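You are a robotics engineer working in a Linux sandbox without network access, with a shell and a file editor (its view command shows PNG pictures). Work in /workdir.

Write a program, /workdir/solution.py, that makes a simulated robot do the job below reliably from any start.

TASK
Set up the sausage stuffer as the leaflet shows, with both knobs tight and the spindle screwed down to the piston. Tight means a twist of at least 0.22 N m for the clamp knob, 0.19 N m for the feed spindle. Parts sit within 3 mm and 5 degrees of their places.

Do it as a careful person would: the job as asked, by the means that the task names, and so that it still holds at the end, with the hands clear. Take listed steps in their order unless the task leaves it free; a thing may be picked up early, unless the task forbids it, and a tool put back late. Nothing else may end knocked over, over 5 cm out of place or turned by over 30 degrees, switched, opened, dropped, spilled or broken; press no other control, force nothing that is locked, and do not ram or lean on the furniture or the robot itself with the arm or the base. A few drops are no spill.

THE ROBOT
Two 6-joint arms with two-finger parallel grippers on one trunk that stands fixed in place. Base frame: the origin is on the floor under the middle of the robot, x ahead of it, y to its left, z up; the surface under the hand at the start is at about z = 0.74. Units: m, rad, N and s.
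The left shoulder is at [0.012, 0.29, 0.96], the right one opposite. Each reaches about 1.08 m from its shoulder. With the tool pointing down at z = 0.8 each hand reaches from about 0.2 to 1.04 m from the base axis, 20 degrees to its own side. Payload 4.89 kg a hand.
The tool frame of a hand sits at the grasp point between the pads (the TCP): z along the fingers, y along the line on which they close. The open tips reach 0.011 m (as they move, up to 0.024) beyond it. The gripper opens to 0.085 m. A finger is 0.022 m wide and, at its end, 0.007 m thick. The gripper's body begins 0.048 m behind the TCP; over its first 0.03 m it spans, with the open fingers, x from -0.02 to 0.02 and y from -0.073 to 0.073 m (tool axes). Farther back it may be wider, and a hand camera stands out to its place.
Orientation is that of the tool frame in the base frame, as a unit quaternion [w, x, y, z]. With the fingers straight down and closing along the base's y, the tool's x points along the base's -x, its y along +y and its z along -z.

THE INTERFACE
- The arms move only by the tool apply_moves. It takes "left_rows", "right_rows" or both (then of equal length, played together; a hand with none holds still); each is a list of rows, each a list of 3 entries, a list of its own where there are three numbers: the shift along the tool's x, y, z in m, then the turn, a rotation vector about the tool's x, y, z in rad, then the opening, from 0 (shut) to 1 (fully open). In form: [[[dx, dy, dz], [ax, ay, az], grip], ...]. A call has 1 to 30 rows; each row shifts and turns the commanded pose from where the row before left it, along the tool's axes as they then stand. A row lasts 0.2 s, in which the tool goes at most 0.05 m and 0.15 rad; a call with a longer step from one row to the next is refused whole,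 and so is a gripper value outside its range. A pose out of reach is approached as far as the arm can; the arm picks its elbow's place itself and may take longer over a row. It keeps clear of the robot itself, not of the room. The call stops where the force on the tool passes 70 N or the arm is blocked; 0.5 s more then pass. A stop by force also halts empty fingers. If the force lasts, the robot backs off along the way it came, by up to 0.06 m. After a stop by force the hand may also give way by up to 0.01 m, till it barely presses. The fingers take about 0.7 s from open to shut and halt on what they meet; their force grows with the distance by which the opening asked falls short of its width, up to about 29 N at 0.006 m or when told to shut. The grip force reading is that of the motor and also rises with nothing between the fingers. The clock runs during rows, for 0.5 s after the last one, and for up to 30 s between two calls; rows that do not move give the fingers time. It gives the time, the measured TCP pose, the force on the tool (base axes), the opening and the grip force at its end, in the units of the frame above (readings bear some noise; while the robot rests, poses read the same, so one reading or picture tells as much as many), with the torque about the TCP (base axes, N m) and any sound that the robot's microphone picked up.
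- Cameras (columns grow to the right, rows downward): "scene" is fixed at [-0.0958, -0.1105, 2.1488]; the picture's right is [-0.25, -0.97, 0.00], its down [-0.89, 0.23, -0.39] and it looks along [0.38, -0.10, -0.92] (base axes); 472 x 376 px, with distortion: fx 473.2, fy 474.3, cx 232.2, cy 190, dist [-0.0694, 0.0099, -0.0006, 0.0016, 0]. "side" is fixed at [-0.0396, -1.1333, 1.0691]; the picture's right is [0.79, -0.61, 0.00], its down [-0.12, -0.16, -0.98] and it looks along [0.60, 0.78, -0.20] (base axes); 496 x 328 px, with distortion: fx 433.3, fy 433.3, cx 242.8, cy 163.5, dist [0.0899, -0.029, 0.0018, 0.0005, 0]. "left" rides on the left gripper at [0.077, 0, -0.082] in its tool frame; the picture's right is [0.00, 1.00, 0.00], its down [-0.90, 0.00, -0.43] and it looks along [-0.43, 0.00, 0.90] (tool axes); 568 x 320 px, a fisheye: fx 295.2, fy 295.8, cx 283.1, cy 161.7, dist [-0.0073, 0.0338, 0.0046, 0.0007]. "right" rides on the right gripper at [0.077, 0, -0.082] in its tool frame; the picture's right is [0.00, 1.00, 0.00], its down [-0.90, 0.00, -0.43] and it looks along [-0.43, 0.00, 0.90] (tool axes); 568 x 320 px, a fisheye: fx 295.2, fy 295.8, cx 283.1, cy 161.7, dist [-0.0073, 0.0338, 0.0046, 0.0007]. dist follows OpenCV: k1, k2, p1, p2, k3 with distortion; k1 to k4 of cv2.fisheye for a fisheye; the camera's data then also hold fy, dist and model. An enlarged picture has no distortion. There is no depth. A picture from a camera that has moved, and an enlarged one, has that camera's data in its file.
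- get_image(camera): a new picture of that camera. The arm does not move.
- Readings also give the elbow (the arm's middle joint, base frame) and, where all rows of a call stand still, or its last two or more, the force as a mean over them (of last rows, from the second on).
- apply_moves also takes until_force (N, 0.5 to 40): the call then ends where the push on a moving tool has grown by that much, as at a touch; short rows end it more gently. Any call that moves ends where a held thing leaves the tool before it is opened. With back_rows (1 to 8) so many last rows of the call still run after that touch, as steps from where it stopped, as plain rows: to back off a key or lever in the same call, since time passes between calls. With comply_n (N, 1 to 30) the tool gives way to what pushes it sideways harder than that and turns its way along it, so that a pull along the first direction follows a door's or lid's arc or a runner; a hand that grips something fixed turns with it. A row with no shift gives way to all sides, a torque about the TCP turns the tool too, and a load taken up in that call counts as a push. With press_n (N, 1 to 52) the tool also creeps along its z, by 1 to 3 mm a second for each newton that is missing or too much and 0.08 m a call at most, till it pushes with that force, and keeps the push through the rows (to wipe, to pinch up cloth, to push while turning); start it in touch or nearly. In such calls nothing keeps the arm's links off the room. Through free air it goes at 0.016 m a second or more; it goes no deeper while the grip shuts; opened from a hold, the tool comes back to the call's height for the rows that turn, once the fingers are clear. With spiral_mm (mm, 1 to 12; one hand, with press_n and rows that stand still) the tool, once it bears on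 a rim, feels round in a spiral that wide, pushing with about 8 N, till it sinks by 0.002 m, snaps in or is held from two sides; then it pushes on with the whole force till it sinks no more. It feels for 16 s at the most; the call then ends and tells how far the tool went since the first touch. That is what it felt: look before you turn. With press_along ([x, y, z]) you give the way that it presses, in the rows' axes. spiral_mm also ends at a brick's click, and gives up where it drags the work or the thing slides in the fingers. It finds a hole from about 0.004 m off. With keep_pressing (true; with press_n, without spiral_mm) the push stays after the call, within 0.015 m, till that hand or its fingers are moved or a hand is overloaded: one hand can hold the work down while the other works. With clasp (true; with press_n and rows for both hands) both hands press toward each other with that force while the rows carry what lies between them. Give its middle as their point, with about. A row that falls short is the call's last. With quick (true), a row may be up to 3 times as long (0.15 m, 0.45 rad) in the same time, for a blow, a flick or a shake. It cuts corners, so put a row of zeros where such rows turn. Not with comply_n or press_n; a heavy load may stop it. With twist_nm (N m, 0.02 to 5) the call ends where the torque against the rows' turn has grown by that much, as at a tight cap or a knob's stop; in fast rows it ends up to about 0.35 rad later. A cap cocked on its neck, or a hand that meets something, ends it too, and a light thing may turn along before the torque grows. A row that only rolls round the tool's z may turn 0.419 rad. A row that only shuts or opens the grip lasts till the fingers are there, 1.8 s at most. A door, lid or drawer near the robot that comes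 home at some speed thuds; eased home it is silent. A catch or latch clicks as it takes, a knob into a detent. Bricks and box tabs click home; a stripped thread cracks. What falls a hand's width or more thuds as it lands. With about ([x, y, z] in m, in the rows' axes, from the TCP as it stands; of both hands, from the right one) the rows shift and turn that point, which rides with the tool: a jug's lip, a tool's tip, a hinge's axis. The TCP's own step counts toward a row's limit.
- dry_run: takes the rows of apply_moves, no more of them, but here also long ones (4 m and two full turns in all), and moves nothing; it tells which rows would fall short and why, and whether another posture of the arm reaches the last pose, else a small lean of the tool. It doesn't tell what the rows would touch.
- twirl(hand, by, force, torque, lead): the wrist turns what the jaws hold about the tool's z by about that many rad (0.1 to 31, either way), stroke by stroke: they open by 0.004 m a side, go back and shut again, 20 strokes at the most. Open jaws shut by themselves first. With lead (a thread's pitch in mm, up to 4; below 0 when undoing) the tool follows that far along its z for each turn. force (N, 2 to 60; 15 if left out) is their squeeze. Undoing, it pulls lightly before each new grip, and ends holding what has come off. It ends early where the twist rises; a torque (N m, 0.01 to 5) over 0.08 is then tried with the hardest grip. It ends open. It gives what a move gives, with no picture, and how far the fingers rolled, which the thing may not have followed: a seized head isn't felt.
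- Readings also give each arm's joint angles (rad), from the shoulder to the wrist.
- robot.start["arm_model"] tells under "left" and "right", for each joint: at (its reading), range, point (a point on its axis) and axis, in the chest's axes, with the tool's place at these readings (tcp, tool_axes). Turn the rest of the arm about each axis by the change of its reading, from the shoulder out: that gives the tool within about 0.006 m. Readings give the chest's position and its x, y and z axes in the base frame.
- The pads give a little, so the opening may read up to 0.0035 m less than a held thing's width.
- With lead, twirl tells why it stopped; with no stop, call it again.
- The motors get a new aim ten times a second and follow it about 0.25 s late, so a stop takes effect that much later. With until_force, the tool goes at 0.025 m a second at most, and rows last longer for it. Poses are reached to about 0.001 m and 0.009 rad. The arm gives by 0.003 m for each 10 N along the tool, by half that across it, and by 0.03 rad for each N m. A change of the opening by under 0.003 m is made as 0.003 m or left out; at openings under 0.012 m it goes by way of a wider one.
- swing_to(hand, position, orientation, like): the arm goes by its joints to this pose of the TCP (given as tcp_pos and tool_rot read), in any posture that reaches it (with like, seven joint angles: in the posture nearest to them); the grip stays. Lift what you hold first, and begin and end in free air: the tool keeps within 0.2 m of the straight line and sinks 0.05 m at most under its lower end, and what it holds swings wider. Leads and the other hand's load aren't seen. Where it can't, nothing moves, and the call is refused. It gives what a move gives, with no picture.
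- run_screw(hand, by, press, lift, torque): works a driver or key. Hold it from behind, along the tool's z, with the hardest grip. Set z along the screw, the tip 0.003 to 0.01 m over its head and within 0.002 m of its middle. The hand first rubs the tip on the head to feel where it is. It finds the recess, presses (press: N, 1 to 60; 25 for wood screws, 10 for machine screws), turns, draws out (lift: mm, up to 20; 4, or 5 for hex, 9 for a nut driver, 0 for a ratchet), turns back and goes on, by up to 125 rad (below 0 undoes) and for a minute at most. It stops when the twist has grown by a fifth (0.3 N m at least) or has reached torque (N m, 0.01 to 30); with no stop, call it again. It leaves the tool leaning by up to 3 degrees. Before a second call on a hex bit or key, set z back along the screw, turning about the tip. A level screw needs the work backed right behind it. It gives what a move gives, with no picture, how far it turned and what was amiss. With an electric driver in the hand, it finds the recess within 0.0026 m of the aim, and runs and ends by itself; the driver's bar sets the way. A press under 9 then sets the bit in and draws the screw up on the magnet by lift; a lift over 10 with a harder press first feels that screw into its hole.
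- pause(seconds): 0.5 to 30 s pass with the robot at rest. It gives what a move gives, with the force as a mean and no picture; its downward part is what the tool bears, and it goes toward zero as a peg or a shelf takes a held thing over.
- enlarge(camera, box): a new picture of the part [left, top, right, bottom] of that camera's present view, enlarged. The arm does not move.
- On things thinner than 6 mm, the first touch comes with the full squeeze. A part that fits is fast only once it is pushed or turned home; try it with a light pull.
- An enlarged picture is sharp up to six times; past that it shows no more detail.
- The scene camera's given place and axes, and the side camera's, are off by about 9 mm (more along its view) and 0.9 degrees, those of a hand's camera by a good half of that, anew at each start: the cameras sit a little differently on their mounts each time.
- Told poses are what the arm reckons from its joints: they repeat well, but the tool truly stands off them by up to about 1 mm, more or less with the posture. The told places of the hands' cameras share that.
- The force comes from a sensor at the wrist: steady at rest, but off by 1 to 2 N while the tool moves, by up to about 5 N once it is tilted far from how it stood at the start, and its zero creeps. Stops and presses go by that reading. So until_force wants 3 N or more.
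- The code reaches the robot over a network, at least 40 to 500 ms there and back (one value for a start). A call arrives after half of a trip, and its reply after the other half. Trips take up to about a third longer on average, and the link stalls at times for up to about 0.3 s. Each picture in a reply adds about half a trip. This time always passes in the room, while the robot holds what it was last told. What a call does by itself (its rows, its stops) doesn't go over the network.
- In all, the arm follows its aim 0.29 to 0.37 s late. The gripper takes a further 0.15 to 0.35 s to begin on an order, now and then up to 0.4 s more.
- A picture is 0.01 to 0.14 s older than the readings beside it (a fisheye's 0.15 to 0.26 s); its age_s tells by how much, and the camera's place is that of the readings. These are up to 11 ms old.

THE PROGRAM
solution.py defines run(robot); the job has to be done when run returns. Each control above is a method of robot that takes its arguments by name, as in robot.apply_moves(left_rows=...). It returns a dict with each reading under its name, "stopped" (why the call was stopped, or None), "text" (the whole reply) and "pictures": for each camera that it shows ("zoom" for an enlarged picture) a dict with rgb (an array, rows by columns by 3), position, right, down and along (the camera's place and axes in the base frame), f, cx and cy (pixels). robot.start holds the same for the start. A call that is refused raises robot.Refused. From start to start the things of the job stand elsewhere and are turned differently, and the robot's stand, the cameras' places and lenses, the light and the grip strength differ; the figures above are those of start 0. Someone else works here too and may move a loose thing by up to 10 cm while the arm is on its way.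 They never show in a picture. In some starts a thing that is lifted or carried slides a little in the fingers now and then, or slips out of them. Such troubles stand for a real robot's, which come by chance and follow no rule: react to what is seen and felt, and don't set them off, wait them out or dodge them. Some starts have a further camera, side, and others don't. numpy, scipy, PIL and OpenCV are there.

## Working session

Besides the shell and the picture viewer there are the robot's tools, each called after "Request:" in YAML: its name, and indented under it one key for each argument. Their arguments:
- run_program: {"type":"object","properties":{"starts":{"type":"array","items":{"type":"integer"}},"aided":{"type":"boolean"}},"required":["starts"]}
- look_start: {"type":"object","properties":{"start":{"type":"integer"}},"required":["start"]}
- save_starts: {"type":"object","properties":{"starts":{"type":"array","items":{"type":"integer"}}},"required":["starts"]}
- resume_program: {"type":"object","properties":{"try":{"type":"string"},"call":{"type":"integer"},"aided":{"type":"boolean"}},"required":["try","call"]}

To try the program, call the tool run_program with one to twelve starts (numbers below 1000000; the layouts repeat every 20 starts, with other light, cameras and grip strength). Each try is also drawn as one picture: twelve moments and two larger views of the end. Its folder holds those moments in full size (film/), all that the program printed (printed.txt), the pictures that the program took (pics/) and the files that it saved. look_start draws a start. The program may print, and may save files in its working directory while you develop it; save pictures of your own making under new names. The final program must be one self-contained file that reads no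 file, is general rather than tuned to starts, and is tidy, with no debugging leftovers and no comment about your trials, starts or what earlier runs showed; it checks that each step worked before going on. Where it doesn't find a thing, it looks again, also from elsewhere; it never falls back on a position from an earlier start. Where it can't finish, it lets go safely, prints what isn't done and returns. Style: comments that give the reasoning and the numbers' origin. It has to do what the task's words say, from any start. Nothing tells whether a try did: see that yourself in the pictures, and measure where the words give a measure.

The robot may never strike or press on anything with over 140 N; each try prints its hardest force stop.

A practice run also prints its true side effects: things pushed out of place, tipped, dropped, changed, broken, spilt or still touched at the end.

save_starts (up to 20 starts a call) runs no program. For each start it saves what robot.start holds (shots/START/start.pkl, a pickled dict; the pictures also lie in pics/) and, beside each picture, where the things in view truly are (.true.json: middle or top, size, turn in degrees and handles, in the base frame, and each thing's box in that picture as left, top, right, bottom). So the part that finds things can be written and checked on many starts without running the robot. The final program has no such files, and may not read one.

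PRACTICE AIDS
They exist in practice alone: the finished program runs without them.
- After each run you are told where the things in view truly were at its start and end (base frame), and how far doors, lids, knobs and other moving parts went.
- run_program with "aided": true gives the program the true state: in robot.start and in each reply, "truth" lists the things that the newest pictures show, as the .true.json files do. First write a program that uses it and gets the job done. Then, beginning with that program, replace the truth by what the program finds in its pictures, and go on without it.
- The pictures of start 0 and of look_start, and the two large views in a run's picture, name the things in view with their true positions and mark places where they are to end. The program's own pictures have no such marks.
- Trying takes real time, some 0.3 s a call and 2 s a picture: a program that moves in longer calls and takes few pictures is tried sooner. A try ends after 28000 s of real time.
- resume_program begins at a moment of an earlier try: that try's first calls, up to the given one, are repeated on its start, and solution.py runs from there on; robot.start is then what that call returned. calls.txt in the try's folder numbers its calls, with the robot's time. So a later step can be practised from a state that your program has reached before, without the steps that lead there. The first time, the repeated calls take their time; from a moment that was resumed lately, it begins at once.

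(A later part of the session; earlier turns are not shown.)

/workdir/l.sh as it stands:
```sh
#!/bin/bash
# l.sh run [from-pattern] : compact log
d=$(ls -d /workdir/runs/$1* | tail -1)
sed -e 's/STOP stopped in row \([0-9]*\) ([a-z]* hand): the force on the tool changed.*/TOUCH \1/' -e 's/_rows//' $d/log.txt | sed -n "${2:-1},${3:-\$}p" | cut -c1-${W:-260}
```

```bash
cd /workdir && W=250 ./l.sh 022 | grep -v "^   #" | sed -n '1,100p' | cut -c1-230
```

```text
192 mv left=20 t=358.3 p=[0.4205,0.2814,1.1986] F=[-0.06,0.13,-0.06] M=[0.0,0.01,0.0] gap=0.0456 g=0.1 q6=0.003  
194 mv right=17 t=362.7 p=[0.3121,-0.238,0.9104] F=[0.06,-0.06,0.95] M=[0.04,-0.05,0.0] gap=0.0853 g=0.1 q6=-0.445  
197 mv right=10 t=366.3 p=[0.3175,-0.2378,0.8188] F=[0.06,0.2,1.2] M=[-0.01,0.04,0.0] gap=0.0853 g=0.0 q6=0.202  
199 mv right=5 t=368.8 p=[0.3177,-0.2376,0.8083] F=[-0.45,0.07,0.96] M=[-0.03,-0.07,0.0] gap=0.0512 g=0.0 q6=0.199  
200 mv right=12 until_force=6 t=372.0 p=[0.318,-0.2376,0.7688] F=[0.2,0.4,0.6] M=[-0.06,0.04,-0.01] gap=0.0512 g=0.1 q6=0.199  
201 mv right=3 t=373.8 p=[0.3179,-0.2376,0.7689] F=[0.29,0.24,0.88] M=[-0.06,0.06,-0.01] gap=0.0313 g=29.1 q6=0.199  
202 mv right=9 t=376.4 p=[0.3182,-0.2382,0.8191] F=[-0.39,0.48,-0.23] M=[-0.07,-0.05,-0.03] gap=0.0313 g=29.5 q6=0.197  
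204 mv right=30 t=383.6 p=[0.4132,-0.2428,0.9794] F=[-1.2,0.3,0.2] M=[-0.06,-0.17,0.0] gap=0.0313 g=28.6 q6=-2.522  
205 mv right=4 t=385.2 p=[0.4145,-0.2433,0.9699] F=[0.01,0.12,0.27] M=[-0.05,0.02,0.0] gap=0.0313 g=28.4 q6=-2.564  
208 mv right=3 t=387.3 p=[0.4138,-0.2432,0.9602] F=[-0.49,0.51,0.56] M=[-0.04,-0.1,0.02] gap=0.0313 g=28.5 q6=-2.562  
209 mv right=12 until_force=4 t=390.5 p=[0.4137,-0.2428,0.9548] F=[-0.7,0.3,0.2] M=[-0.05,-0.09,-0.01] gap=0.0313 g=28.4 q6=-2.564  
210 mv right=7 until_force=4 t=392.1 p=[0.4133,-0.2428,0.9522] F=[-0.3,0.0,1.5] M=[0.04,0.01,0.02] gap=0.0313 g=28.5 q6=-2.564 TOUCH 4
212 mv right=1 t=393.4 p=[0.4134,-0.2428,0.9521] F=[-3.6,0.4,4.7] M=[0.06,0.09,0.0] gap=0.0313 g=28.3 q6=-2.564  
213 mv right=30 twist_nm=0.1 t=404.2 p=[0.4139,-0.2436,0.9515] F=[-1.1,-3.8,0.6] M=[0.02,0.03,0.03] gap=0.0313 g=28.7 q6=1.559  
214 mv right=11 twist_nm=0.1 t=407.2 p=[0.4133,-0.2434,0.9513] F=[-4.0,-2.2,0.7] M=[0.0,0.03,0.02] gap=0.0313 g=28.7 q6=2.944  
215 mv right=4 t=408.9 p=[0.4133,-0.2434,0.9513] F=[0.3,0.46,-8.38] M=[0.01,-0.03,-0.03] gap=0.0313 g=28.7 q6=2.943  
216 mv right=3 t=411.7 p=[0.4133,-0.2434,0.9513] F=[-0.21,-0.02,-0.03] M=[0.01,-0.02,0.01] gap=0.0456 g=0.0 q6=2.941  
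217 mv right=17 t=415.9 p=[0.414,-0.2435,0.9541] F=[-0.13,0.12,0.35] M=[-0.03,-0.05,0.0] gap=0.0456 g=0.0 q6=-2.55  
218 mv right=2 t=417.1 p=[0.4139,-0.2436,0.9511] F=[0.0,-0.1,0.0] M=[-0.01,0.0,-0.01] gap=0.0456 g=0.0 q6=-2.564  
219 mv right=3 t=418.9 p=[0.414,-0.2434,0.9512] F=[-0.02,0.41,0.34] M=[-0.04,-0.06,0.03] gap=0.0313 g=29.2 q6=-2.564  
220 mv right=15 twist_nm=0.1 t=422.7 p=[0.414,-0.2433,0.9502] F=[-0.4,-0.2,2.9] M=[-0.01,-0.02,0.03] gap=0.0313 g=28.4 q6=2.955  
221 mv right=3 t=424.5 p=[0.4142,-0.2431,0.949] F=[-0.65,0.08,1.17] M=[-0.07,-0.12,-0.01] gap=0.0456 g=0.1 q6=2.946  
222 mv right=17 t=428.7 p=[0.4141,-0.243,0.9493] F=[-0.43,0.38,0.64] M=[-0.04,-0.08,-0.02] gap=0.0456 g=0.0 q6=-2.548  
223 mv right=2 t=429.9 p=[0.4141,-0.2432,0.9504] F=[-0.4,0.4,0.5] M=[-0.05,-0.04,-0.02] gap=0.0456 g=0.0 q6=-2.538  
224 mv right=3 t=431.9 p=[0.4141,-0.2433,0.9502] F=[-0.69,0.27,0.57] M=[-0.11,-0.05,-0.02] gap=0.0313 g=29.3 q6=-2.538  
225 mv right=15 twist_nm=0.1 t=437.3 p=[0.414,-0.2433,0.9492] F=[-0.4,0.3,2.7] M=[-0.06,-0.01,0.02] gap=0.0313 g=28.8 q6=2.95  
226 mv right=3 t=439.5 p=[0.414,-0.2432,0.9482] F=[-0.25,0.13,0.95] M=[-0.02,0.01,0.0] gap=0.0456 g=0.0 q6=2.95  
227 mv right=17 t=443.7 p=[0.4139,-0.2431,0.9483] F=[-0.36,0.01,1.03] M=[0.03,0.0,-0.02] gap=0.0456 g=0.1 q6=-2.552  
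228 mv right=2 t=444.9 p=[0.4138,-0.2432,0.9496] F=[-0.4,-0.2,0.7] M=[0.01,-0.05,-0.01] gap=0.0456 g=0.1 q6=-2.552  
229 mv right=3 t=446.7 p=[0.4137,-0.2433,0.9496] F=[-0.59,-0.68,0.98] M=[-0.02,-0.02,0.0] gap=0.0313 g=29.1 q6=-2.552  
230 mv right=15 twist_nm=0.1 t=452.1 p=[0.4138,-0.2431,0.9484] F=[-0.4,0.0,3.5] M=[-0.04,0.02,0.04] gap=0.0313 g=28.4 q6=2.953  
231 mv right=3 t=453.9 p=[0.4139,-0.2434,0.9473] F=[-0.09,0.0,0.78] M=[0.01,-0.01,0.0] gap=0.0456 g=0.1 q6=2.953  
232 mv right=17 t=458.1 p=[0.4138,-0.2434,0.9473] F=[-0.24,0.11,0.63] M=[0.01,-0.02,-0.02] gap=0.0456 g=0.1 q6=-2.548  
233 mv right=2 t=459.3 p=[0.4137,-0.2434,0.9486] F=[-0.1,0.2,0.4] M=[-0.02,-0.01,-0.02] gap=0.0456 g=0.0 q6=-2.548  
234 mv right=3 t=461.1 p=[0.4137,-0.2433,0.9486] F=[-0.17,0.37,0.3] M=[0.0,0.0,-0.02] gap=0.0315 g=28.9 q6=-2.548  
235 mv right=15 twist_nm=0.1 t=466.1 p=[0.4138,-0.2433,0.9474] F=[-1.1,-0.3,3.3] M=[0.03,0.12,0.03] gap=0.0315 g=28.9 q6=2.958  
236 mv right=3 t=467.9 p=[0.4136,-0.2433,0.9473] F=[-0.49,-0.24,0.93] M=[0.07,-0.02,0.0] gap=0.0456 g=0.1 q6=2.955  
237 mv right=17 t=472.1 p=[0.4143,-0.2433,0.9473] F=[-0.13,0.33,0.71] M=[-0.06,0.01,-0.02] gap=0.0456 g=0.0 q6=-2.546  
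238 mv right=2 t=473.3 p=[0.4143,-0.2434,0.9473] F=[0.1,0.5,0.9] M=[-0.07,0.01,-0.01] gap=0.0456 g=0.1 q6=-2.545  
239 mv right=3 t=475.1 p=[0.4143,-0.2434,0.9473] F=[-0.31,0.31,0.9] M=[-0.12,-0.03,0.0] gap=0.0315 g=28.7 q6=-2.539  
240 mv right=15 twist_nm=0.1 t=479.3 p=[0.4142,-0.243,0.9463] F=[-0.9,0.0,3.1] M=[-0.09,-0.07,0.03] gap=0.0315 g=28.9 q6=2.953  
241 mv right=3 t=481.1 p=[0.4144,-0.243,0.9455] F=[-0.44,-0.03,1.15] M=[0.02,-0.03,0.0] gap=0.0456 g=0.1 q6=2.944  
242 mv right=17 t=485.3 p=[0.4144,-0.2429,0.9456] F=[-0.36,0.53,0.59] M=[-0.15,0.0,0.02] gap=0.0456 g=0.2 q6=-2.548  
243 mv right=2 t=486.5 p=[0.4144,-0.2429,0.9456] F=[0.0,0.9,0.4] M=[-0.12,0.0,0.02] gap=0.0456 g=0.1 q6=-2.548  
244 mv right=3 t=488.4 p=[0.4142,-0.2432,0.9455] F=[-0.79,-0.58,0.63] M=[-0.03,0.06,-0.02] gap=0.0313 g=29.1 q6=-2.545  
245 mv right=15 twist_nm=0.1 t=491.8 p=[0.4138,-0.2431,0.9442] F=[0.9,0.1,0.8] M=[0.11,-0.04,-0.25] gap=0.0313 g=28.7 q6=2.307 STOP stopped in row 14 (right hand): the torque grew by the amount asked; the commanded pose is now the
246 mv right=3 twist_nm=0.1 t=492.8 p=[0.4138,-0.2431,0.9441] F=[0.4,-1.1,0.9] M=[0.12,0.23,-0.28] gap=0.0313 g=28.9 q6=2.316 STOP stopped in row 2 (right hand): the torque grew by the amount asked; the commanded pose is now the m
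247 mv right=3 twist_nm=0.1 t=493.8 p=[0.4138,-0.2431,0.9441] F=[2.2,0.3,0.9] M=[-0.2,-0.07,-0.32] gap=0.0313 g=28.9 q6=2.323 STOP stopped in row 2 (right hand): the torque grew by the amount asked; the commanded pose is now the m
248 mv right=3 twist_nm=0.1 t=494.8 p=[0.4138,-0.2431,0.944] F=[-0.9,0.3,1.0] M=[-0.09,0.12,-0.36] gap=0.0313 g=29.4 q6=2.346 STOP stopped in row 2 (right hand): the torque grew by the amount asked; the commanded pose is now the m
249 mv right=3 twist_nm=0.1 t=495.7 p=[0.4138,-0.2431,0.944] F=[0.7,-0.3,0.9] M=[0.12,0.18,-0.36] gap=0.0313 g=29.0 q6=2.358 STOP stopped in row 2 (right hand): the torque grew by the amount asked; the commanded pose is now the me
250 mv right=3 twist_nm=0.1 t=496.7 p=[0.4138,-0.2432,0.9439] F=[-0.2,0.1,0.5] M=[0.05,-0.03,-0.38] gap=0.0313 g=29.1 q6=2.388 STOP stopped in row 2 (right hand): the torque grew by the amount asked; the commanded pose is now the 
251 mv right=3 twist_nm=0.1 t=497.7 p=[0.4138,-0.2432,0.9438] F=[-1.4,1.0,0.2] M=[-0.15,-0.24,-0.44] gap=0.0313 g=28.5 q6=2.396 STOP stopped in row 2 (right hand): the torque grew by the amount asked; the commanded pose is now the
252 mv right=3 twist_nm=0.1 t=498.7 p=[0.4138,-0.2431,0.9438] F=[-0.6,0.6,0.5] M=[-0.03,-0.22,-0.44] gap=0.0313 g=28.9 q6=2.419 STOP stopped in row 2 (right hand): the torque grew by the amount asked; the commanded pose is now the
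253 mv right=3 twist_nm=0.1 t=499.6 p=[0.4138,-0.2431,0.9437] F=[-0.3,1.0,0.6] M=[-0.07,-0.04,-0.47] gap=0.0313 g=28.6 q6=2.436 STOP stopped in row 2 (right hand): the torque grew by the amount asked; the commanded pose is now the
254 mv right=3 twist_nm=0.1 t=500.6 p=[0.4141,-0.243,0.9438] F=[-0.5,1.1,0.9] M=[-0.07,-0.12,-0.49] gap=0.0313 g=28.9 q6=2.459 STOP stopped in row 2 (right hand): the torque grew by the amount asked; the commanded pose is now the 
255 mv right=3 twist_nm=0.1 t=501.6 p=[0.4142,-0.2429,0.9437] F=[0.7,1.1,0.5] M=[-0.03,0.1,-0.53] gap=0.0313 g=28.6 q6=2.484 STOP stopped in row 2 (right hand): the torque grew by the amount asked; the commanded pose is now the me
256 mv right=3 twist_nm=0.1 t=502.6 p=[0.4142,-0.243,0.9437] F=[-0.4,0.6,0.7] M=[0.01,-0.09,-0.56] gap=0.0313 g=28.0 q6=2.505 STOP stopped in row 2 (right hand): the torque grew by the amount asked; the commanded pose is now the m
257 mv right=3 twist_nm=0.1 t=503.6 p=[0.4142,-0.243,0.9437] F=[0.1,0.4,0.4] M=[-0.01,0.02,-0.57] gap=0.0313 g=28.8 q6=2.524 STOP stopped in row 2 (right hand): the torque grew by the amount asked; the commanded pose is now the me
258 mv right=3 twist_nm=0.1 t=504.6 p=[0.4142,-0.2429,0.9437] F=[-0.3,0.5,0.7] M=[-0.03,0.0,-0.62] gap=0.0315 g=28.7 q6=2.548 STOP stopped in row 2 (right hand): the torque grew by the amount asked; the commanded pose is now the m
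259 mv right=3 twist_nm=0.1 t=505.6 p=[0.4143,-0.243,0.9436] F=[-2.1,0.3,0.7] M=[-0.06,-0.21,-0.67] gap=0.0315 g=28.6 q6=2.571 STOP stopped in row 2 (right hand): the torque grew by the amount asked; the commanded pose is now the 
260 mv right=2 twist_nm=0.1 t=506.6 p=[0.4144,-0.2429,0.9435] F=[-0.5,-0.6,-0.3] M=[0.08,-0.04,-0.47] gap=0.0323 g=28.7 q6=2.59 STOP stopped in row 2 (right hand): the torque grew by the amount asked; the commanded pose is now the
261 mv right=2 twist_nm=0.1 t=507.7 p=[0.4146,-0.2428,0.9435] F=[1.1,-0.5,1.0] M=[-0.01,0.11,-0.05] gap=0.0315 g=28.4 q6=2.69 STOP stopped in row 2 (right hand): the torque grew by the amount asked; the commanded pose is now the m
262 mv right=2 twist_nm=0.1 t=508.6 p=[0.4144,-0.2428,0.9436] F=[0.4,0.1,0.2] M=[-0.02,-0.03,0.04] gap=0.0315 g=28.7 q6=2.693 STOP stopped in row 2 (right hand): the torque grew by the amount asked; the commanded pose is now the m
263 mv right=2 twist_nm=0.1 t=509.6 p=[0.4143,-0.2428,0.9436] F=[-0.6,0.4,0.5] M=[-0.05,-0.07,-0.27] gap=0.0315 g=28.5 q6=2.705 STOP stopped in row 2 (right hand): the torque grew by the amount asked; the commanded pose is now the
264 mv right=2 twist_nm=0.1 t=510.6 p=[0.4144,-0.2428,0.9436] F=[-0.3,1.1,0.3] M=[-0.26,-0.04,-0.03] gap=0.0315 g=28.9 q6=2.705 STOP stopped in row 2 (right hand): the torque grew by the amount asked; the commanded pose is now the
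265 mv right=2 twist_nm=0.1 t=511.5 p=[0.4143,-0.2428,0.9436] F=[-0.7,0.3,0.4] M=[0.06,-0.07,-0.19] gap=0.0315 g=28.7 q6=2.714 STOP stopped in row 2 (right hand): the torque grew by the amount asked; the commanded pose is now the 
266 mv right=2 twist_nm=0.1 t=512.5 p=[0.4143,-0.2428,0.9435] F=[0.1,0.4,0.2] M=[0.09,0.02,-0.21] gap=0.0315 g=28.9 q6=2.717 STOP stopped in row 2 (right hand): the torque grew by the amount asked; the commanded pose is now the me
267 mv right=2 twist_nm=0.1 t=513.5 p=[0.4143,-0.2428,0.9435] F=[-0.7,0.2,0.5] M=[-0.09,-0.11,0.03] gap=0.0315 g=28.3 q6=2.712 STOP stopped in row 2 (right hand): the torque grew by the amount asked; the commanded pose is now the 
268 mv right=2 twist_nm=0.1 t=514.4 p=[0.4143,-0.2428,0.9435] F=[-0.7,0.1,0.0] M=[-0.18,-0.13,-0.22] gap=0.0315 g=28.9 q6=2.721 STOP stopped in row 2 (right hand): the torque grew by the amount asked; the commanded pose is now the
269 mv right=2 twist_nm=0.1 t=515.3 p=[0.4144,-0.2427,0.9434] F=[0.1,0.8,0.1] M=[0.0,0.04,-0.01] gap=0.0315 g=28.7 q6=2.714 STOP stopped in row 2 (right hand): the torque grew by the amount asked; the commanded pose is now the mea
270 mv right=2 twist_nm=0.1 t=516.3 p=[0.4143,-0.2428,0.9434] F=[-0.7,0.5,0.8] M=[0.01,-0.02,-0.23] gap=0.0315 g=29.1 q6=2.724 STOP stopped in row 2 (right hand): the torque grew by the amount asked; the commanded pose is now the 
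271 mv right=2 twist_nm=0.1 t=517.2 p=[0.4144,-0.2428,0.9434] F=[0.3,0.4,0.1] M=[-0.03,0.01,-0.04] gap=0.0315 g=28.7 q6=2.719 STOP stopped in row 2 (right hand): the torque grew by the amount asked; the commanded pose is now the m
272 mv right=2 twist_nm=0.1 t=518.2 p=[0.4143,-0.2428,0.9433] F=[-0.7,0.6,0.0] M=[0.02,-0.1,-0.22] gap=0.0315 g=28.8 q6=2.728 STOP stopped in row 2 (right hand): the torque grew by the amount asked; the commanded pose is now the m
273 mv right=2 twist_nm=0.1 t=519.2 p=[0.4144,-0.2427,0.9433] F=[0.1,0.1,0.3] M=[0.09,0.02,-0.21] gap=0.0315 g=28.8 q6=2.731 STOP stopped in row 2 (right hand): the torque grew by the amount asked; the commanded pose is now the me
274 mv right=2 twist_nm=0.1 t=520.1 p=[0.4144,-0.2427,0.9433] F=[-0.2,0.0,0.1] M=[0.08,-0.13,-0.05] gap=0.0315 g=29.1 q6=2.726 STOP stopped in row 2 (right hand): the torque grew by the amount asked; the commanded pose is now the 
275 mv right=2 twist_nm=0.1 t=521.1 p=[0.4144,-0.2427,0.9433] F=[-0.4,1.1,0.6] M=[-0.15,-0.05,-0.15] gap=0.0315 g=28.8 q6=2.735 STOP stopped in row 2 (right hand): the torque grew by the amount asked; the commanded pose is now the
276 mv right=2 twist_nm=0.1 t=522.1 p=[0.4144,-0.2427,0.9432] F=[0.1,0.5,0.9] M=[-0.04,0.04,-0.14] gap=0.0315 g=28.4 q6=2.737 STOP stopped in row 2 (right hand): the torque grew by the amount asked; the commanded pose is now the m
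277 mv right=2 twist_nm=0.1 t=523.0 p=[0.4145,-0.2427,0.9432] F=[-0.2,-0.2,0.0] M=[0.09,-0.09,0.1] gap=0.0315 g=28.6 q6=2.735 STOP stopped in row 2 (right hand): the torque grew by the amount asked; the commanded pose is now the m
278 mv right=3 t=524.4 p=[0.4146,-0.2427,0.9431] F=[-0.11,-0.9,0.45] M=[0.39,-0.02,0.44] gap=0.0319 g=28.8 q6=2.779  
279 mv right=3 t=526.2 p=[0.4146,-0.2427,0.9431] F=[-0.89,-0.29,0.18] M=[0.02,-0.13,-0.01] gap=0.0441 g=0.0 q6=2.798  
280 mv right=6 t=528.2 p=[0.4146,-0.2427,0.9882] F=[-0.6,0.6,-0.3] M=[-0.08,-0.08,-0.04] gap=0.0441 g=0.0 q6=2.798  
281 pause seconds=0.5 t=529.4 p=[0.4147,-0.2427,0.9882] F=[-0.46,0.69,-0.21] M=[-0.09,-0.06,-0.04] gap=0.0441 g=0.0 q6=2.798  
283 mv right=23 t=535.2 p=[0.4743,-0.5326,0.9104] F=[-0.33,0.56,0.0] M=[-0.15,-0.05,-0.01] gap=0.0853 g=0.0 q6=-0.314  
286 mv right=8 t=538.4 p=[0.4803,-0.5348,0.8185] F=[0.04,-0.15,0.42] M=[0.04,-0.02,-0.01] gap=0.0853 g=0.0 q6=-0.227  
288 mv right=5 t=540.9 p=[0.4807,-0.5339,0.8088] F=[-0.61,0.17,0.38] M=[0.03,-0.06,0.0] gap=0.0512 g=0.1 q6=-0.216  
289 mv right=13 until_force=6 t=544.3 p=[0.4807,-0.5339,0.7684] F=[-0.8,0.1,0.5] M=[-0.01,-0.12,0.03] gap=0.0512 g=0.1 q6=-0.216  
290 mv right=3 t=546.1 p=[0.4806,-0.5339,0.7684] F=[-0.84,0.1,0.75] M=[0.02,-0.15,0.02] gap=0.0313 g=28.6 q6=-0.216  
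291 mv right=9 t=548.7 p=[0.4805,-0.5339,0.8183] F=[-0.16,-0.15,-0.47] M=[-0.01,-0.02,0.0] gap=0.0313 g=27.9 q6=-0.216  
293 mv right=30 t=556.1 p=[0.5502,-0.2635,0.9774] F=[0.2,-0.1,0.2] M=[0.03,0.02,-0.02] gap=0.0313 g=28.5 q6=-2.503  
294 mv right=5 t=557.9 p=[0.5537,-0.2513,0.9685] F=[0.1,0.44,0.09] M=[-0.03,-0.01,0.01] gap=0.0313 g=28.6 q6=-2.613  
297 mv right=3 t=560.0 p=[0.5547,-0.2509,0.9603] F=[0.21,0.14,0.69] M=[-0.06,-0.02,0.01] gap=0.0313 g=28.9 q6=-2.616  
298 mv right=8 t=562.5 p=[0.5544,-0.2506,0.9611] F=[-0.25,-0.16,0.22] M=[0.02,-0.03,0.0] gap=0.0313 g=29.0 q6=-2.616  
299 mv right=8 t=564.9 p=[0.5542,-0.2516,0.9609] F=[-0.63,0.66,0.31] M=[-0.09,-0.08,-0.01] gap=0.0313 g=28.2 q6=-2.616  
300 mv right=8 t=567.3 p=[0.5545,-0.2507,0.9606] F=[-0.45,0.64,0.09] M=[-0.08,-0.07,0.01] gap=0.0313 g=28.3 q6=-2.615  
301 mv right=8 t=569.7 p=[0.5541,-0.2516,0.9605] F=[0.25,-0.3,-0.1] M=[0.05,0.07,0.0] gap=0.0313 g=28.9 q6=-2.616  
302 mv right=12 until_force=4 t=572.9 p=[0.5541,-0.2511,0.9545] F=[-0.5,0.7,-0.4] M=[-0.07,-0.06,0.0] gap=0.0313 g=28.7 q6=-2.615  
303 mv right=7 until_force=4 t=574.5 p=[0.5535,-0.2509,0.952] F=[-0.7,0.0,0.2] M=[0.04,0.0,-0.01] gap=0.0313 g=29.2 q6=-2.615 TOUCH 5
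305 mv right=1 t=575.8 p=[0.5535,-0.2509,0.9519] F=[-0.3,-0.3,3.0] M=[0.1,0.19,-0.02] gap=0.0313 g=28.5 q6=-2.615  
306 mv right=30 twist_nm=0.1 t=586.5 p=[0.5535,-0.2509,0.9506] F=[0.7,-0.1,0.1] M=[0.04,0.17,-0.01] gap=0.0313 g=29.3 q6=1.559  
307 mv right=11 twist_nm=0.1 t=590.7 p=[0.5534,-0.2509,0.9503] F=[-2.9,1.5,-2.2] M=[-0.01,0.17,0.03] gap=0.0313 g=28.8 q6=2.953  
```

```bash
cd /workdir && W=250 ./l.sh 022 | awk '$1>=370 || /#/' | sed -n '/CHECKPOINT knob1/,$p' | cut -c1-200
```

```text
   # CHECKPOINT knob1 370
372 mv right=24 t=718.4 p=[0.3431,-0.4274,0.9093] F=[-0.24,0.82,0.21] M=[-0.12,-0.01,-0.02] gap=0.0848 g=0.0 q6=-0.489  
   # fit 373 check 0.8 d [-5.27, 17.11, 2.41, 1.98, 0.73, -10.69]
374 mv right=17 t=723.0 p=[0.3431,-0.4275,0.9093] F=[-0.33,0.9,0.56] M=[-0.09,0.0,-0.02] gap=0.0848 g=0.1 q6=1.079  
   # fit 375 check 0.86 d [1.87, 4.33, -0.52, 1.95, -0.49, 0.46]
   # fit 375 check 0.83 d [-0.15, 0.86, 0.05, -0.09, 0.06, -1.18]
377 mv right=7 t=726.0 p=[0.3524,-0.4362,0.8353] F=[-0.78,0.09,0.36] M=[0.0,-0.15,-0.01] gap=0.0848 g=0.0 q6=0.888  
   # fit 378 check 0.85 d [-0.46, -0.83, 0.02, 0.43, 0.07, 0.37]
   # fit 378 check 0.84 d [0.25, 0.48, 0.02, -0.37, -0.05, -0.22]
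379 mv right=5 t=728.5 p=[0.3518,-0.4382,0.8248] F=[-0.36,0.52,0.35] M=[-0.09,-0.04,-0.02] gap=0.0336 g=0.2 q6=0.881  
380 mv right=13 until_force=6 t=731.9 p=[0.3526,-0.4413,0.7849] F=[-1.1,0.6,0.4] M=[-0.06,-0.15,0.01] gap=0.0336 g=0.1 q6=0.871  
381 mv right=3 t=733.9 p=[0.3526,-0.4412,0.7848] F=[-1.07,0.44,0.7] M=[-0.02,-0.16,0.01] gap=0.0141 g=28.5 q6=0.869  
382 mv right=9 t=736.5 p=[0.3527,-0.4415,0.8342] F=[-0.6,-0.29,-1.38] M=[0.0,-0.13,-0.04] gap=0.0141 g=28.6 q6=0.871  
384 mv right=25 t=742.8 p=[0.6992,-0.1419,0.9612] F=[1.02,-0.96,-0.3] M=[-0.09,0.05,0.13] gap=0.0141 g=28.7 q6=1.513  
   # fit 385 measure_hold 0.58 d [0.3, 0.1, 0.48, 0.22, 0.86, -0.51]
387 mv left=16 t=747.5 p=[0.6982,-0.0073,1.0743] F=[-0.98,-0.27,3.06] M=[0.32,-0.17,0.18] gap=0.0496 g=0.0 q6=-0.269  
388 mv left=9 t=750.1 p=[0.6992,-0.0489,1.0308] F=[-1.02,-0.34,2.83] M=[0.32,-0.17,0.21] gap=0.0496 g=0.1 q6=-0.178  
389 mv left=12 until_force=6 t=753.3 p=[0.6997,-0.0767,1.0027] F=[-1.4,-0.4,3.2] M=[0.39,-0.18,0.22] gap=0.0496 g=0.1 q6=-0.129  
390 mv left=3 t=755.3 p=[0.6997,-0.0767,1.0028] F=[-1.72,-0.37,3.34] M=[0.37,-0.14,0.17] gap=0.0296 g=28.8 q6=-0.129  
391 mv right=3 t=757.3 p=[0.6993,-0.1418,0.9611] F=[0.59,-0.99,0.76] M=[0.01,0.04,0.11] gap=0.026 g=0.0 q6=1.513  
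392 mv right=6 t=759.3 p=[0.6993,-0.1739,0.9934] F=[0.8,-0.9,1.3] M=[-0.06,0.07,0.12] gap=0.026 g=0.1 q6=1.442  
394 mv right=19 t=764.1 p=[0.4216,-0.6011,1.199] F=[-0.72,0.38,-0.15] M=[-0.1,-0.06,0.0] gap=0.026 g=0.1 q6=-0.808  
396 mv left=30 t=771.3 p=[0.4838,-0.2468,1.0544] F=[0.3,0.1,-0.8] M=[-0.03,0.07,0.0] gap=0.0296 g=28.7 q6=2.698  
397 mv left=4 t=773.0 p=[0.4839,-0.247,1.04] F=[0.33,0.06,-0.76] M=[-0.03,0.07,0.0] gap=0.0296 g=28.8 q6=2.698  
   # fit 398 measure_hold 0.65 d [0.76, 0.15, -0.73, 0.28, -0.06, -0.2]
   # fit 399 sight_frame 1.0 d [-0.18, 0.7, -0.15, 0.02, -0.02, -0.34]
400 mv left=7 t=775.9 p=[0.4842,-0.2459,1.0298] F=[0.23,0.26,-0.76] M=[-0.02,0.07,0.0] gap=0.0296 g=28.7 q6=2.688  
401 mv left=8 t=778.4 p=[0.4835,-0.2458,1.0295] F=[0.49,0.08,-0.81] M=[-0.03,0.08,0.0] gap=0.0296 g=28.5 q6=2.688  
402 mv left=12 t=781.6 p=[0.4835,-0.2468,1.0299] F=[0.07,-0.13,-1.06] M=[0.01,-0.04,0.0] gap=0.0296 g=28.8 q6=2.69  
403 mv left=8 t=784.0 p=[0.4839,-0.2467,1.0299] F=[0.04,0.17,-0.95] M=[-0.04,0.02,-0.01] gap=0.0296 g=28.3 q6=2.688  
404 mv left=8 t=786.4 p=[0.4841,-0.2468,1.0296] F=[0.15,0.04,-0.83] M=[-0.02,-0.01,-0.01] gap=0.0296 g=28.8 q6=2.688  
405 mv left=10 until_force=4 t=789.2 p=[0.4838,-0.2467,1.0248] F=[0.1,0.3,-0.9] M=[-0.05,0.03,0.0] gap=0.0296 g=28.9 q6=2.69  
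406 mv left=7 until_force=4 t=790.7 p=[0.4847,-0.2473,1.0234] F=[2.6,-1.3,-1.5] M=[-0.1,-0.04,-0.02] gap=0.0296 g=28.7 q6=2.688 TOUCH 4
   # fit 407 measure_hold 0.71 d [0.3, -0.1, 0.2, -0.31, -0.75, 0.11]
408 mv left=1 t=792.1 p=[0.4847,-0.2473,1.0234] F=[2.8,-4.4,-0.1] M=[-0.04,0.01,0.0] gap=0.0296 g=28.7 q6=2.688  
409 mv left=30 twist_nm=0.1 t=799.7 p=[0.4844,-0.2484,1.0209] F=[2.0,3.1,3.2] M=[-0.19,-0.16,0.04] gap=0.0296 g=29.2 q6=-1.429  
410 mv left=12 twist_nm=0.1 t=802.9 p=[0.4843,-0.2477,1.0199] F=[5.2,-2.8,2.5] M=[0.15,-0.24,0.03] gap=0.0296 g=28.6 q6=-2.95  
411 mv left=4 t=804.5 p=[0.4844,-0.2478,1.0199] F=[2.75,-1.34,-1.27] M=[-0.03,-0.14,0.03] gap=0.0296 g=29.5 q6=-2.953  
412 mv left=3 t=806.5 p=[0.4837,-0.2474,1.0209] F=[0.96,-0.37,-0.11] M=[0.01,0.02,0.01] gap=0.0437 g=0.0 q6=-2.953  
413 mv left=11 t=809.5 p=[0.4829,-0.2473,1.0416] F=[0.15,0.08,0.7] M=[-0.07,0.07,-0.01] gap=0.0437 g=0.0 q6=0.192  
   # fit 414 sight_screw 0.77 d [0.01, 0.08, -0.56, 0.0, -0.0, -0.39]
415 mv left=7 t=812.1 p=[0.4834,-0.2475,1.0187] F=[0.0,0.0,0.6] M=[-0.02,0.01,0.0] gap=0.0437 g=0.0 q6=0.182  
416 mv left=3 t=814.1 p=[0.4836,-0.2471,1.0189] F=[0.95,0.84,0.75] M=[0.05,0.06,-0.01] gap=0.0296 g=28.7 q6=0.182  
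417 mv left=9 twist_nm=0.1 t=817.1 p=[0.4855,-0.2485,1.0171] F=[5.8,-3.1,0.8] M=[-0.06,-0.19,0.05] gap=0.0296 g=28.4 q6=-2.951  
418 mv left=3 t=819.4 p=[0.4855,-0.2486,1.0172] F=[0.34,0.08,0.76] M=[0.0,0.04,0.0] gap=0.0437 g=0.1 q6=-2.955  
419 mv left=11 t=822.4 p=[0.4836,-0.2475,1.0386] F=[0.23,0.03,0.59] M=[-0.03,0.05,0.01] gap=0.0441 g=0.0 q6=0.194  
   # fit 420 sight_screw 0.77 d [-0.07, -0.01, 0.34, 0.0, -0.0, -0.41]
421 mv left=7 t=824.9 p=[0.4835,-0.2479,1.018] F=[0.2,0.0,0.7] M=[-0.02,0.04,0.0] gap=0.0437 g=0.1 q6=0.183  
422 mv left=3 t=826.8 p=[0.4838,-0.2475,1.0182] F=[0.92,1.2,0.8] M=[0.03,0.01,-0.03] gap=0.0296 g=28.5 q6=0.183  
423 mv left=9 twist_nm=0.1 t=829.8 p=[0.4852,-0.2483,1.0162] F=[6.0,-2.5,0.6] M=[-0.1,-0.15,0.04] gap=0.0296 g=28.2 q6=-2.953  
424 mv left=3 t=832.0 p=[0.4852,-0.2483,1.0162] F=[0.6,0.37,0.53] M=[-0.08,0.07,-0.01] gap=0.0437 g=0.0 q6=-2.958  
425 mv left=11 t=835.0 p=[0.4839,-0.2474,1.0371] F=[0.33,0.33,0.5] M=[-0.07,0.07,-0.01] gap=0.0437 g=0.1 q6=0.192  
   # fit 426 sight_screw 0.77 d [-0.01, 0.17, -0.7, 0.0, -0.0, -0.23]
427 mv left=7 t=837.6 p=[0.4841,-0.2474,1.0156] F=[0.4,0.2,0.5] M=[-0.05,0.07,0.0] gap=0.0437 g=0.0 q6=0.19  
428 mv left=3 t=839.4 p=[0.4842,-0.2472,1.0158] F=[0.82,0.86,0.78] M=[-0.02,0.1,-0.02] gap=0.0296 g=28.5 q6=0.19  
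429 mv left=9 twist_nm=0.1 t=842.0 p=[0.4854,-0.2482,1.0138] F=[5.1,-1.9,0.5] M=[-0.1,-0.16,0.05] gap=0.0296 g=29.0 q6=-2.957  
430 mv left=3 t=844.2 p=[0.4855,-0.2483,1.0138] F=[0.18,0.25,0.5] M=[-0.04,0.03,0.01] gap=0.0437 g=0.1 q6=-2.96  
431 mv left=11 t=847.2 p=[0.4838,-0.2477,1.0353] F=[0.05,0.29,0.6] M=[-0.06,0.07,-0.01] gap=0.0437 g=0.0 q6=0.19  
   # fit 432 sight_screw 0.78 d [-0.01, -0.13, -0.24, 0.0, -0.0, -0.5]
433 mv left=7 t=849.8 p=[0.4839,-0.2479,1.0135] F=[0.0,0.2,1.2] M=[-0.04,0.0,0.0] gap=0.0437 g=0.1 q6=0.182  
434 mv left=3 t=851.6 p=[0.4841,-0.2475,1.0137] F=[1.08,1.32,1.09] M=[-0.01,0.04,-0.01] gap=0.0296 g=28.6 q6=0.182  
435 mv left=9 twist_nm=0.1 t=854.2 p=[0.4852,-0.2481,1.0118] F=[5.4,-1.4,0.3] M=[-0.12,-0.15,0.03] gap=0.0296 g=28.9 q6=-2.955  
436 mv left=3 t=856.6 p=[0.4853,-0.2481,1.0119] F=[0.39,0.35,0.56] M=[-0.05,0.06,0.0] gap=0.0437 g=0.1 q6=-2.958  
437 mv left=11 t=859.6 p=[0.4842,-0.2479,1.0328] F=[0.12,0.24,0.59] M=[-0.05,0.05,-0.01] gap=0.0437 g=0.1 q6=0.188  
   # fit 438 sight_screw 0.79 d [0.15, 0.06, -0.31, 0.0, 0.0, -0.57]
439 mv left=7 t=862.2 p=[0.4836,-0.2478,1.0122] F=[0.3,0.1,0.8] M=[-0.03,0.06,0.0] gap=0.0437 g=0.1 q6=0.182  
440 mv left=3 t=864.2 p=[0.4839,-0.2474,1.0123] F=[0.81,1.27,0.99] M=[-0.07,0.01,-0.01] gap=0.0296 g=28.8 q6=0.182  
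441 mv left=9 twist_nm=0.1 t=866.8 p=[0.4852,-0.2481,1.0103] F=[6.3,-2.2,0.4] M=[-0.15,-0.11,0.04] gap=0.0296 g=28.6 q6=-2.955  
442 mv left=3 t=869.0 p=[0.4853,-0.2481,1.0103] F=[0.59,0.46,0.24] M=[-0.06,0.06,0.0] gap=0.0437 g=0.1 q6=-2.958  
443 mv left=11 t=872.0 p=[0.4836,-0.2473,1.0309] F=[0.63,0.1,0.23] M=[-0.01,0.08,-0.01] gap=0.0437 g=0.1 q6=0.187  
   # fit 444 sight_screw 0.77 d [-0.03, -0.07, -0.84, -0.0, -0.0, -0.43]
445 mv left=7 t=874.5 p=[0.4837,-0.2472,1.01] F=[0.6,0.3,0.7] M=[-0.06,0.09,0.0] gap=0.0437 g=0.1 q6=0.18  
446 mv left=3 t=876.5 p=[0.4837,-0.2471,1.0102] F=[0.7,0.32,0.87] M=[-0.04,0.09,-0.02] gap=0.0296 g=28.8 q6=0.18  
447 mv left=9 twist_nm=0.1 t=879.1 p=[0.4857,-0.2485,1.008] F=[6.1,-2.8,0.6] M=[-0.22,0.05,0.05] gap=0.0296 g=29.3 q6=-2.951  
448 mv left=3 t=881.5 p=[0.4858,-0.2485,1.008] F=[0.64,0.05,0.68] M=[0.0,0.09,0.01] gap=0.0437 g=0.1 q6=-2.955  
449 mv left=11 t=884.6 p=[0.4838,-0.2473,1.0289] F=[0.53,0.23,0.72] M=[-0.05,0.07,0.0] gap=0.0437 g=0.1 q6=0.192  
   # fit 450 sight_screw 0.77 d [0.03, 0.08, -0.5, 0.01, -0.0, -0.2]
451 mv left=7 t=887.1 p=[0.4844,-0.2484,1.008] F=[0.4,0.3,0.7] M=[-0.08,0.07,0.0] gap=0.0437 g=0.0 q6=0.192  
452 mv left=3 t=888.9 p=[0.4848,-0.248,1.0075] F=[2.01,0.01,0.66] M=[-0.05,0.03,-0.02] gap=0.0296 g=28.9 q6=0.192  
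453 mv left=9 twist_nm=0.1 t=890.2 p=[0.4847,-0.248,1.0074] F=[0.7,0.7,0.5] M=[-0.02,0.03,-0.26] gap=0.0296 g=28.8 q6=-0.197 STOP stopped in row 3 (left hand): the torque grew by the amount asked; the
454 mv left=8 twist_nm=0.1 t=891.1 p=[0.4848,-0.2481,1.0076] F=[0.4,-0.4,1.6] M=[-0.03,0.01,-0.31] gap=0.0296 g=28.0 q6=-0.236 STOP stopped in row 2 (left hand): the torque grew by the amount asked; t
455 mv left=8 twist_nm=0.1 t=892.1 p=[0.4848,-0.2481,1.0078] F=[0.6,0.4,1.4] M=[-0.07,0.03,-0.31] gap=0.0292 g=28.5 q6=-0.284 STOP stopped in row 2 (left hand): the torque grew by the amount asked; th
456 mv left=8 twist_nm=0.1 t=893.1 p=[0.4846,-0.2477,1.0081] F=[-0.4,0.2,1.1] M=[0.09,0.02,-0.15] gap=0.0296 g=28.5 q6=-0.332 STOP stopped in row 2 (left hand): the torque grew by the amount asked; th
457 mv left=8 twist_nm=0.1 t=894.1 p=[0.4846,-0.2477,1.0081] F=[0.6,0.4,0.6] M=[-0.06,0.07,-0.21] gap=0.0296 g=29.4 q6=-0.36 STOP stopped in row 2 (left hand): the torque grew by the amount asked; the
458 mv left=8 twist_nm=0.1 t=895.1 p=[0.4846,-0.2477,1.0081] F=[0.0,-0.1,0.5] M=[0.01,0.04,-0.26] gap=0.0296 g=28.8 q6=-0.412 STOP stopped in row 2 (left hand): the torque grew by the amount asked; th
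459 mv left=8 twist_nm=0.1 t=896.1 p=[0.4846,-0.2477,1.0081] F=[0.3,0.9,-0.2] M=[-0.11,0.06,-0.28] gap=0.0296 g=29.2 q6=-0.449 STOP stopped in row 2 (left hand): the torque grew by the amount asked; t
460 mv left=8 twist_nm=0.1 t=897.1 p=[0.4846,-0.2476,1.008] F=[0.4,0.2,0.6] M=[0.0,0.07,-0.28] gap=0.0296 g=28.9 q6=-0.48 STOP stopped in row 2 (left hand): the torque grew by the amount asked; the co
461 mv left=8 twist_nm=0.1 t=898.1 p=[0.4846,-0.2476,1.0081] F=[0.4,0.1,0.4] M=[-0.04,0.08,-0.32] gap=0.0296 g=29.6 q6=-0.503 STOP stopped in row 2 (left hand): the torque grew by the amount asked; th
462 mv left=8 twist_nm=0.1 t=899.1 p=[0.4846,-0.2476,1.008] F=[0.6,0.4,0.3] M=[-0.02,0.14,-0.33] gap=0.0296 g=28.5 q6=-0.532 STOP stopped in row 2 (left hand): the torque grew by the amount asked; the
463 mv left=8 twist_nm=0.1 t=900.0 p=[0.4846,-0.2476,1.008] F=[0.9,0.2,0.4] M=[0.0,0.13,-0.33] gap=0.0296 g=29.4 q6=-0.546 STOP stopped in row 2 (left hand): the torque grew by the amount asked; the c
464 mv left=8 twist_nm=0.1 t=901.0 p=[0.4846,-0.2476,1.0079] F=[0.1,0.3,0.2] M=[-0.03,0.06,-0.35] gap=0.0296 g=28.6 q6=-0.553 STOP stopped in row 2 (left hand): the torque grew by the amount asked; th
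465 mv left=7 twist_nm=0.1 t=902.0 p=[0.4844,-0.2471,1.0078] F=[-1.2,1.4,0.7] M=[0.11,-0.03,-0.32] gap=0.0296 g=29.4 q6=-0.592 STOP stopped in row 2 (left hand): the torque grew by the amount asked; t
466 mv left=7 twist_nm=0.1 t=903.1 p=[0.4842,-0.2465,1.0077] F=[-0.5,3.0,1.6] M=[0.03,0.2,-0.3] gap=0.0296 g=28.4 q6=-0.757 STOP stopped in row 3 (left hand): the torque grew by the amount asked; the 
467 mv left=7 twist_nm=0.1 t=904.0 p=[0.4843,-0.2463,1.0077] F=[0.7,2.6,0.2] M=[-0.04,0.16,-0.31] gap=0.0296 g=28.4 q6=-0.754 STOP stopped in row 2 (left hand): the torque grew by the amount asked; th
468 mv left=7 twist_nm=0.1 t=905.0 p=[0.4843,-0.2462,1.0077] F=[0.8,1.4,0.0] M=[-0.04,0.11,-0.33] gap=0.0296 g=28.2 q6=-0.771 STOP stopped in row 2 (left hand): the torque grew by the amount asked; th
469 mv left=7 twist_nm=0.1 t=906.0 p=[0.4843,-0.2462,1.0077] F=[0.8,0.7,0.4] M=[-0.04,0.12,-0.34] gap=0.0296 g=28.6 q6=-0.801 STOP stopped in row 2 (left hand): the torque grew by the amount asked; th
470 mv left=7 twist_nm=0.1 t=907.0 p=[0.4843,-0.2462,1.0077] F=[0.3,0.2,0.4] M=[-0.02,0.06,-0.17] gap=0.0296 g=28.4 q6=-0.801 STOP stopped in row 2 (left hand): the torque grew by the amount asked; th
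471 mv left=7 twist_nm=0.1 t=907.9 p=[0.4842,-0.246,1.0075] F=[0.4,1.7,0.1] M=[-0.07,0.18,-0.34] gap=0.0296 g=29.3 q6=-0.819 STOP stopped in row 2 (left hand): the torque grew by the amount asked; the
472 mv left=7 twist_nm=0.1 t=909.0 p=[0.4843,-0.2457,1.0073] F=[0.1,0.8,0.4] M=[-0.03,0.11,0.34] gap=0.0296 g=29.1 q6=-0.93 STOP stopped in row 2 (left hand): the torque grew by the amount asked; the 
473 mv left=3 t=910.8 p=[0.4843,-0.2457,1.0073] F=[0.57,0.37,0.54] M=[-0.04,0.13,-0.02] gap=0.042 g=0.1 q6=-0.955  
474 mv left=6 t=912.8 p=[0.4842,-0.2456,1.0524] F=[0.6,0.3,0.0] M=[-0.06,0.1,-0.01] gap=0.042 g=0.0 q6=-0.963  
   # [0.45, -2.25, 156.75, -0.28, 0.11, 112.54]
475 pause seconds=0.5 t=914.0 p=[0.4217,-0.601,1.1991] F=[-0.81,0.8,0.1] M=[-0.13,-0.13,-0.01] gap=0.026 g=0.1 q6=-0.806  
   # CHECKPOINT spindle 475
```

```bash
cd /workdir && W=250 ./l.sh 022 | grep -E "twist_nm|^27[89]|^36[5-9]" | awk '$1>=306 && $1<=369' | cut -c1-150 | head -24; ls runs | tail -5; ls runs/022_start0; cat runs/022_start0/printed.txt | head
```

```text
306 mv right=30 twist_nm=0.1 t=586.5 p=[0.5535,-0.2509,0.9506] F=[0.7,-0.1,0.1] M=[0.04,0.17,-0.01] gap=0.0313 g=29.3 q6=1.559  
307 mv right=11 twist_nm=0.1 t=590.7 p=[0.5534,-0.2509,0.9503] F=[-2.9,1.5,-2.2] M=[-0.01,0.17,0.03] gap=0.0313 g=28.8 q6=2.953  
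313 mv right=15 twist_nm=0.1 t=607.4 p=[0.5544,-0.2511,0.9504] F=[0.6,3.7,-0.1] M=[-0.07,-0.07,0.04] gap=0.0313 g=28.8 q6=2.958  
318 mv right=15 twist_nm=0.1 t=621.2 p=[0.5542,-0.2513,0.9493] F=[-0.2,-0.7,2.5] M=[0.17,-0.11,0.04] gap=0.0313 g=29.4 q6=2.953  
323 mv right=15 twist_nm=0.1 t=634.2 p=[0.554,-0.2511,0.948] F=[-0.5,-0.4,0.1] M=[-0.03,-0.11,0.02] gap=0.0313 g=29.2 q6=2.948  
328 mv right=15 twist_nm=0.1 t=648.6 p=[0.5535,-0.2512,0.9466] F=[-0.3,0.2,0.0] M=[-0.03,-0.04,-0.01] gap=0.0313 g=28.4 q6=2.946  
333 mv right=15 twist_nm=0.1 t=664.0 p=[0.5539,-0.2512,0.9453] F=[0.4,-0.6,0.3] M=[0.04,0.04,-0.02] gap=0.0313 g=29.2 q6=2.951  
338 mv right=15 twist_nm=0.1 t=678.7 p=[0.5537,-0.2511,0.9442] F=[1.3,0.3,0.3] M=[-0.15,-0.02,-0.13] gap=0.0313 g=28.5 q6=2.152 STOP stopped in row 13
339 mv right=3 twist_nm=0.1 t=679.6 p=[0.5537,-0.2511,0.9441] F=[-0.1,0.5,0.6] M=[-0.04,-0.3,-0.18] gap=0.0313 g=28.5 q6=2.175 STOP stopped in row 2 (
340 mv right=3 twist_nm=0.1 t=680.6 p=[0.5537,-0.2511,0.9441] F=[0.1,-0.9,0.4] M=[0.1,0.07,-0.21] gap=0.0313 g=28.8 q6=2.231 STOP stopped in row 2 (ri
341 mv right=3 twist_nm=0.1 t=681.6 p=[0.5537,-0.2511,0.944] F=[0.6,0.7,0.5] M=[-0.03,0.29,-0.23] gap=0.0313 g=28.7 q6=2.215 STOP stopped in row 2 (ri
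342 mv right=3 twist_nm=0.1 t=682.5 p=[0.5537,-0.2511,0.944] F=[-2.9,0.7,2.2] M=[0.07,-0.07,-0.23] gap=0.0313 g=29.0 q6=2.243 STOP stopped in row 2 (r
343 mv right=3 twist_nm=0.1 t=683.5 p=[0.5537,-0.2511,0.9439] F=[0.6,-0.2,-0.1] M=[0.17,-0.14,-0.25] gap=0.0313 g=29.0 q6=2.246 STOP stopped in row 2 
344 mv right=3 twist_nm=0.1 t=684.5 p=[0.5537,-0.2511,0.9439] F=[-1.8,0.9,1.5] M=[-0.04,-0.1,-0.32] gap=0.0313 g=28.6 q6=2.279 STOP stopped in row 2 (
345 mv right=3 twist_nm=0.1 t=685.5 p=[0.5537,-0.251,0.9438] F=[1.6,0.4,0.0] M=[0.2,0.15,-0.31] gap=0.0313 g=29.2 q6=2.286 STOP stopped in row 2 (righ
346 mv right=3 twist_nm=0.1 t=686.5 p=[0.5537,-0.2511,0.9438] F=[-1.1,1.0,1.5] M=[-0.08,0.18,-0.36] gap=0.0313 g=29.0 q6=2.304 STOP stopped in row 2 (
347 mv right=3 twist_nm=0.1 t=687.4 p=[0.5537,-0.251,0.9438] F=[-0.9,1.5,-0.1] M=[-0.32,-0.26,-0.36] gap=0.0313 g=28.1 q6=2.33 STOP stopped in row 2 (
348 mv right=3 twist_nm=0.1 t=688.4 p=[0.5537,-0.251,0.9437] F=[0.8,0.4,-0.4] M=[0.06,-0.11,-0.41] gap=0.0313 g=27.9 q6=2.346 STOP stopped in row 2 (r
349 mv right=3 twist_nm=0.1 t=689.4 p=[0.5538,-0.251,0.9437] F=[-1.0,0.7,0.9] M=[-0.16,-0.19,-0.43] gap=0.0313 g=29.0 q6=2.367 STOP stopped in row 2 (
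350 mv right=3 twist_nm=0.1 t=690.3 p=[0.5537,-0.251,0.9437] F=[-1.7,0.4,0.7] M=[-0.05,-0.2,-0.45] gap=0.0313 g=28.7 q6=2.389 STOP stopped in row 2 (r
351 mv right=3 twist_nm=0.1 t=691.3 p=[0.5538,-0.2511,0.9439] F=[0.0,0.8,1.1] M=[-0.09,-0.1,-0.51] gap=0.0313 g=28.4 q6=2.405 STOP stopped in row 2 (r
352 mv right=3 twist_nm=0.1 t=692.3 p=[0.5538,-0.2511,0.9439] F=[-0.8,0.0,-0.4] M=[0.07,-0.19,-0.54] gap=0.0313 g=28.6 q6=2.428 STOP stopped in row 2 
353 mv right=3 twist_nm=0.1 t=693.3 p=[0.5538,-0.2511,0.9439] F=[-1.1,0.8,0.6] M=[-0.04,-0.04,-0.53] gap=0.0313 g=28.6 q6=2.447 STOP stopped in row 2 
354 mv right=3 twist_nm=0.1 t=694.3 p=[0.5538,-0.2511,0.9439] F=[-0.9,0.8,0.6] M=[-0.1,-0.15,-0.58] gap=0.0313 g=28.1 q6=2.468 STOP stopped in row 2 (
018_start0
019_start0
020_start0
021_start0
022_start0
calls.txt
ck_knob0.pkl
ck_knob1.pkl
ck_spindle.pkl
film
film.png
log.txt
ov
pics
printed.txt
solution.py
views.pkl
ck knob0 281
ck knob1 370
ck spindle 475
```

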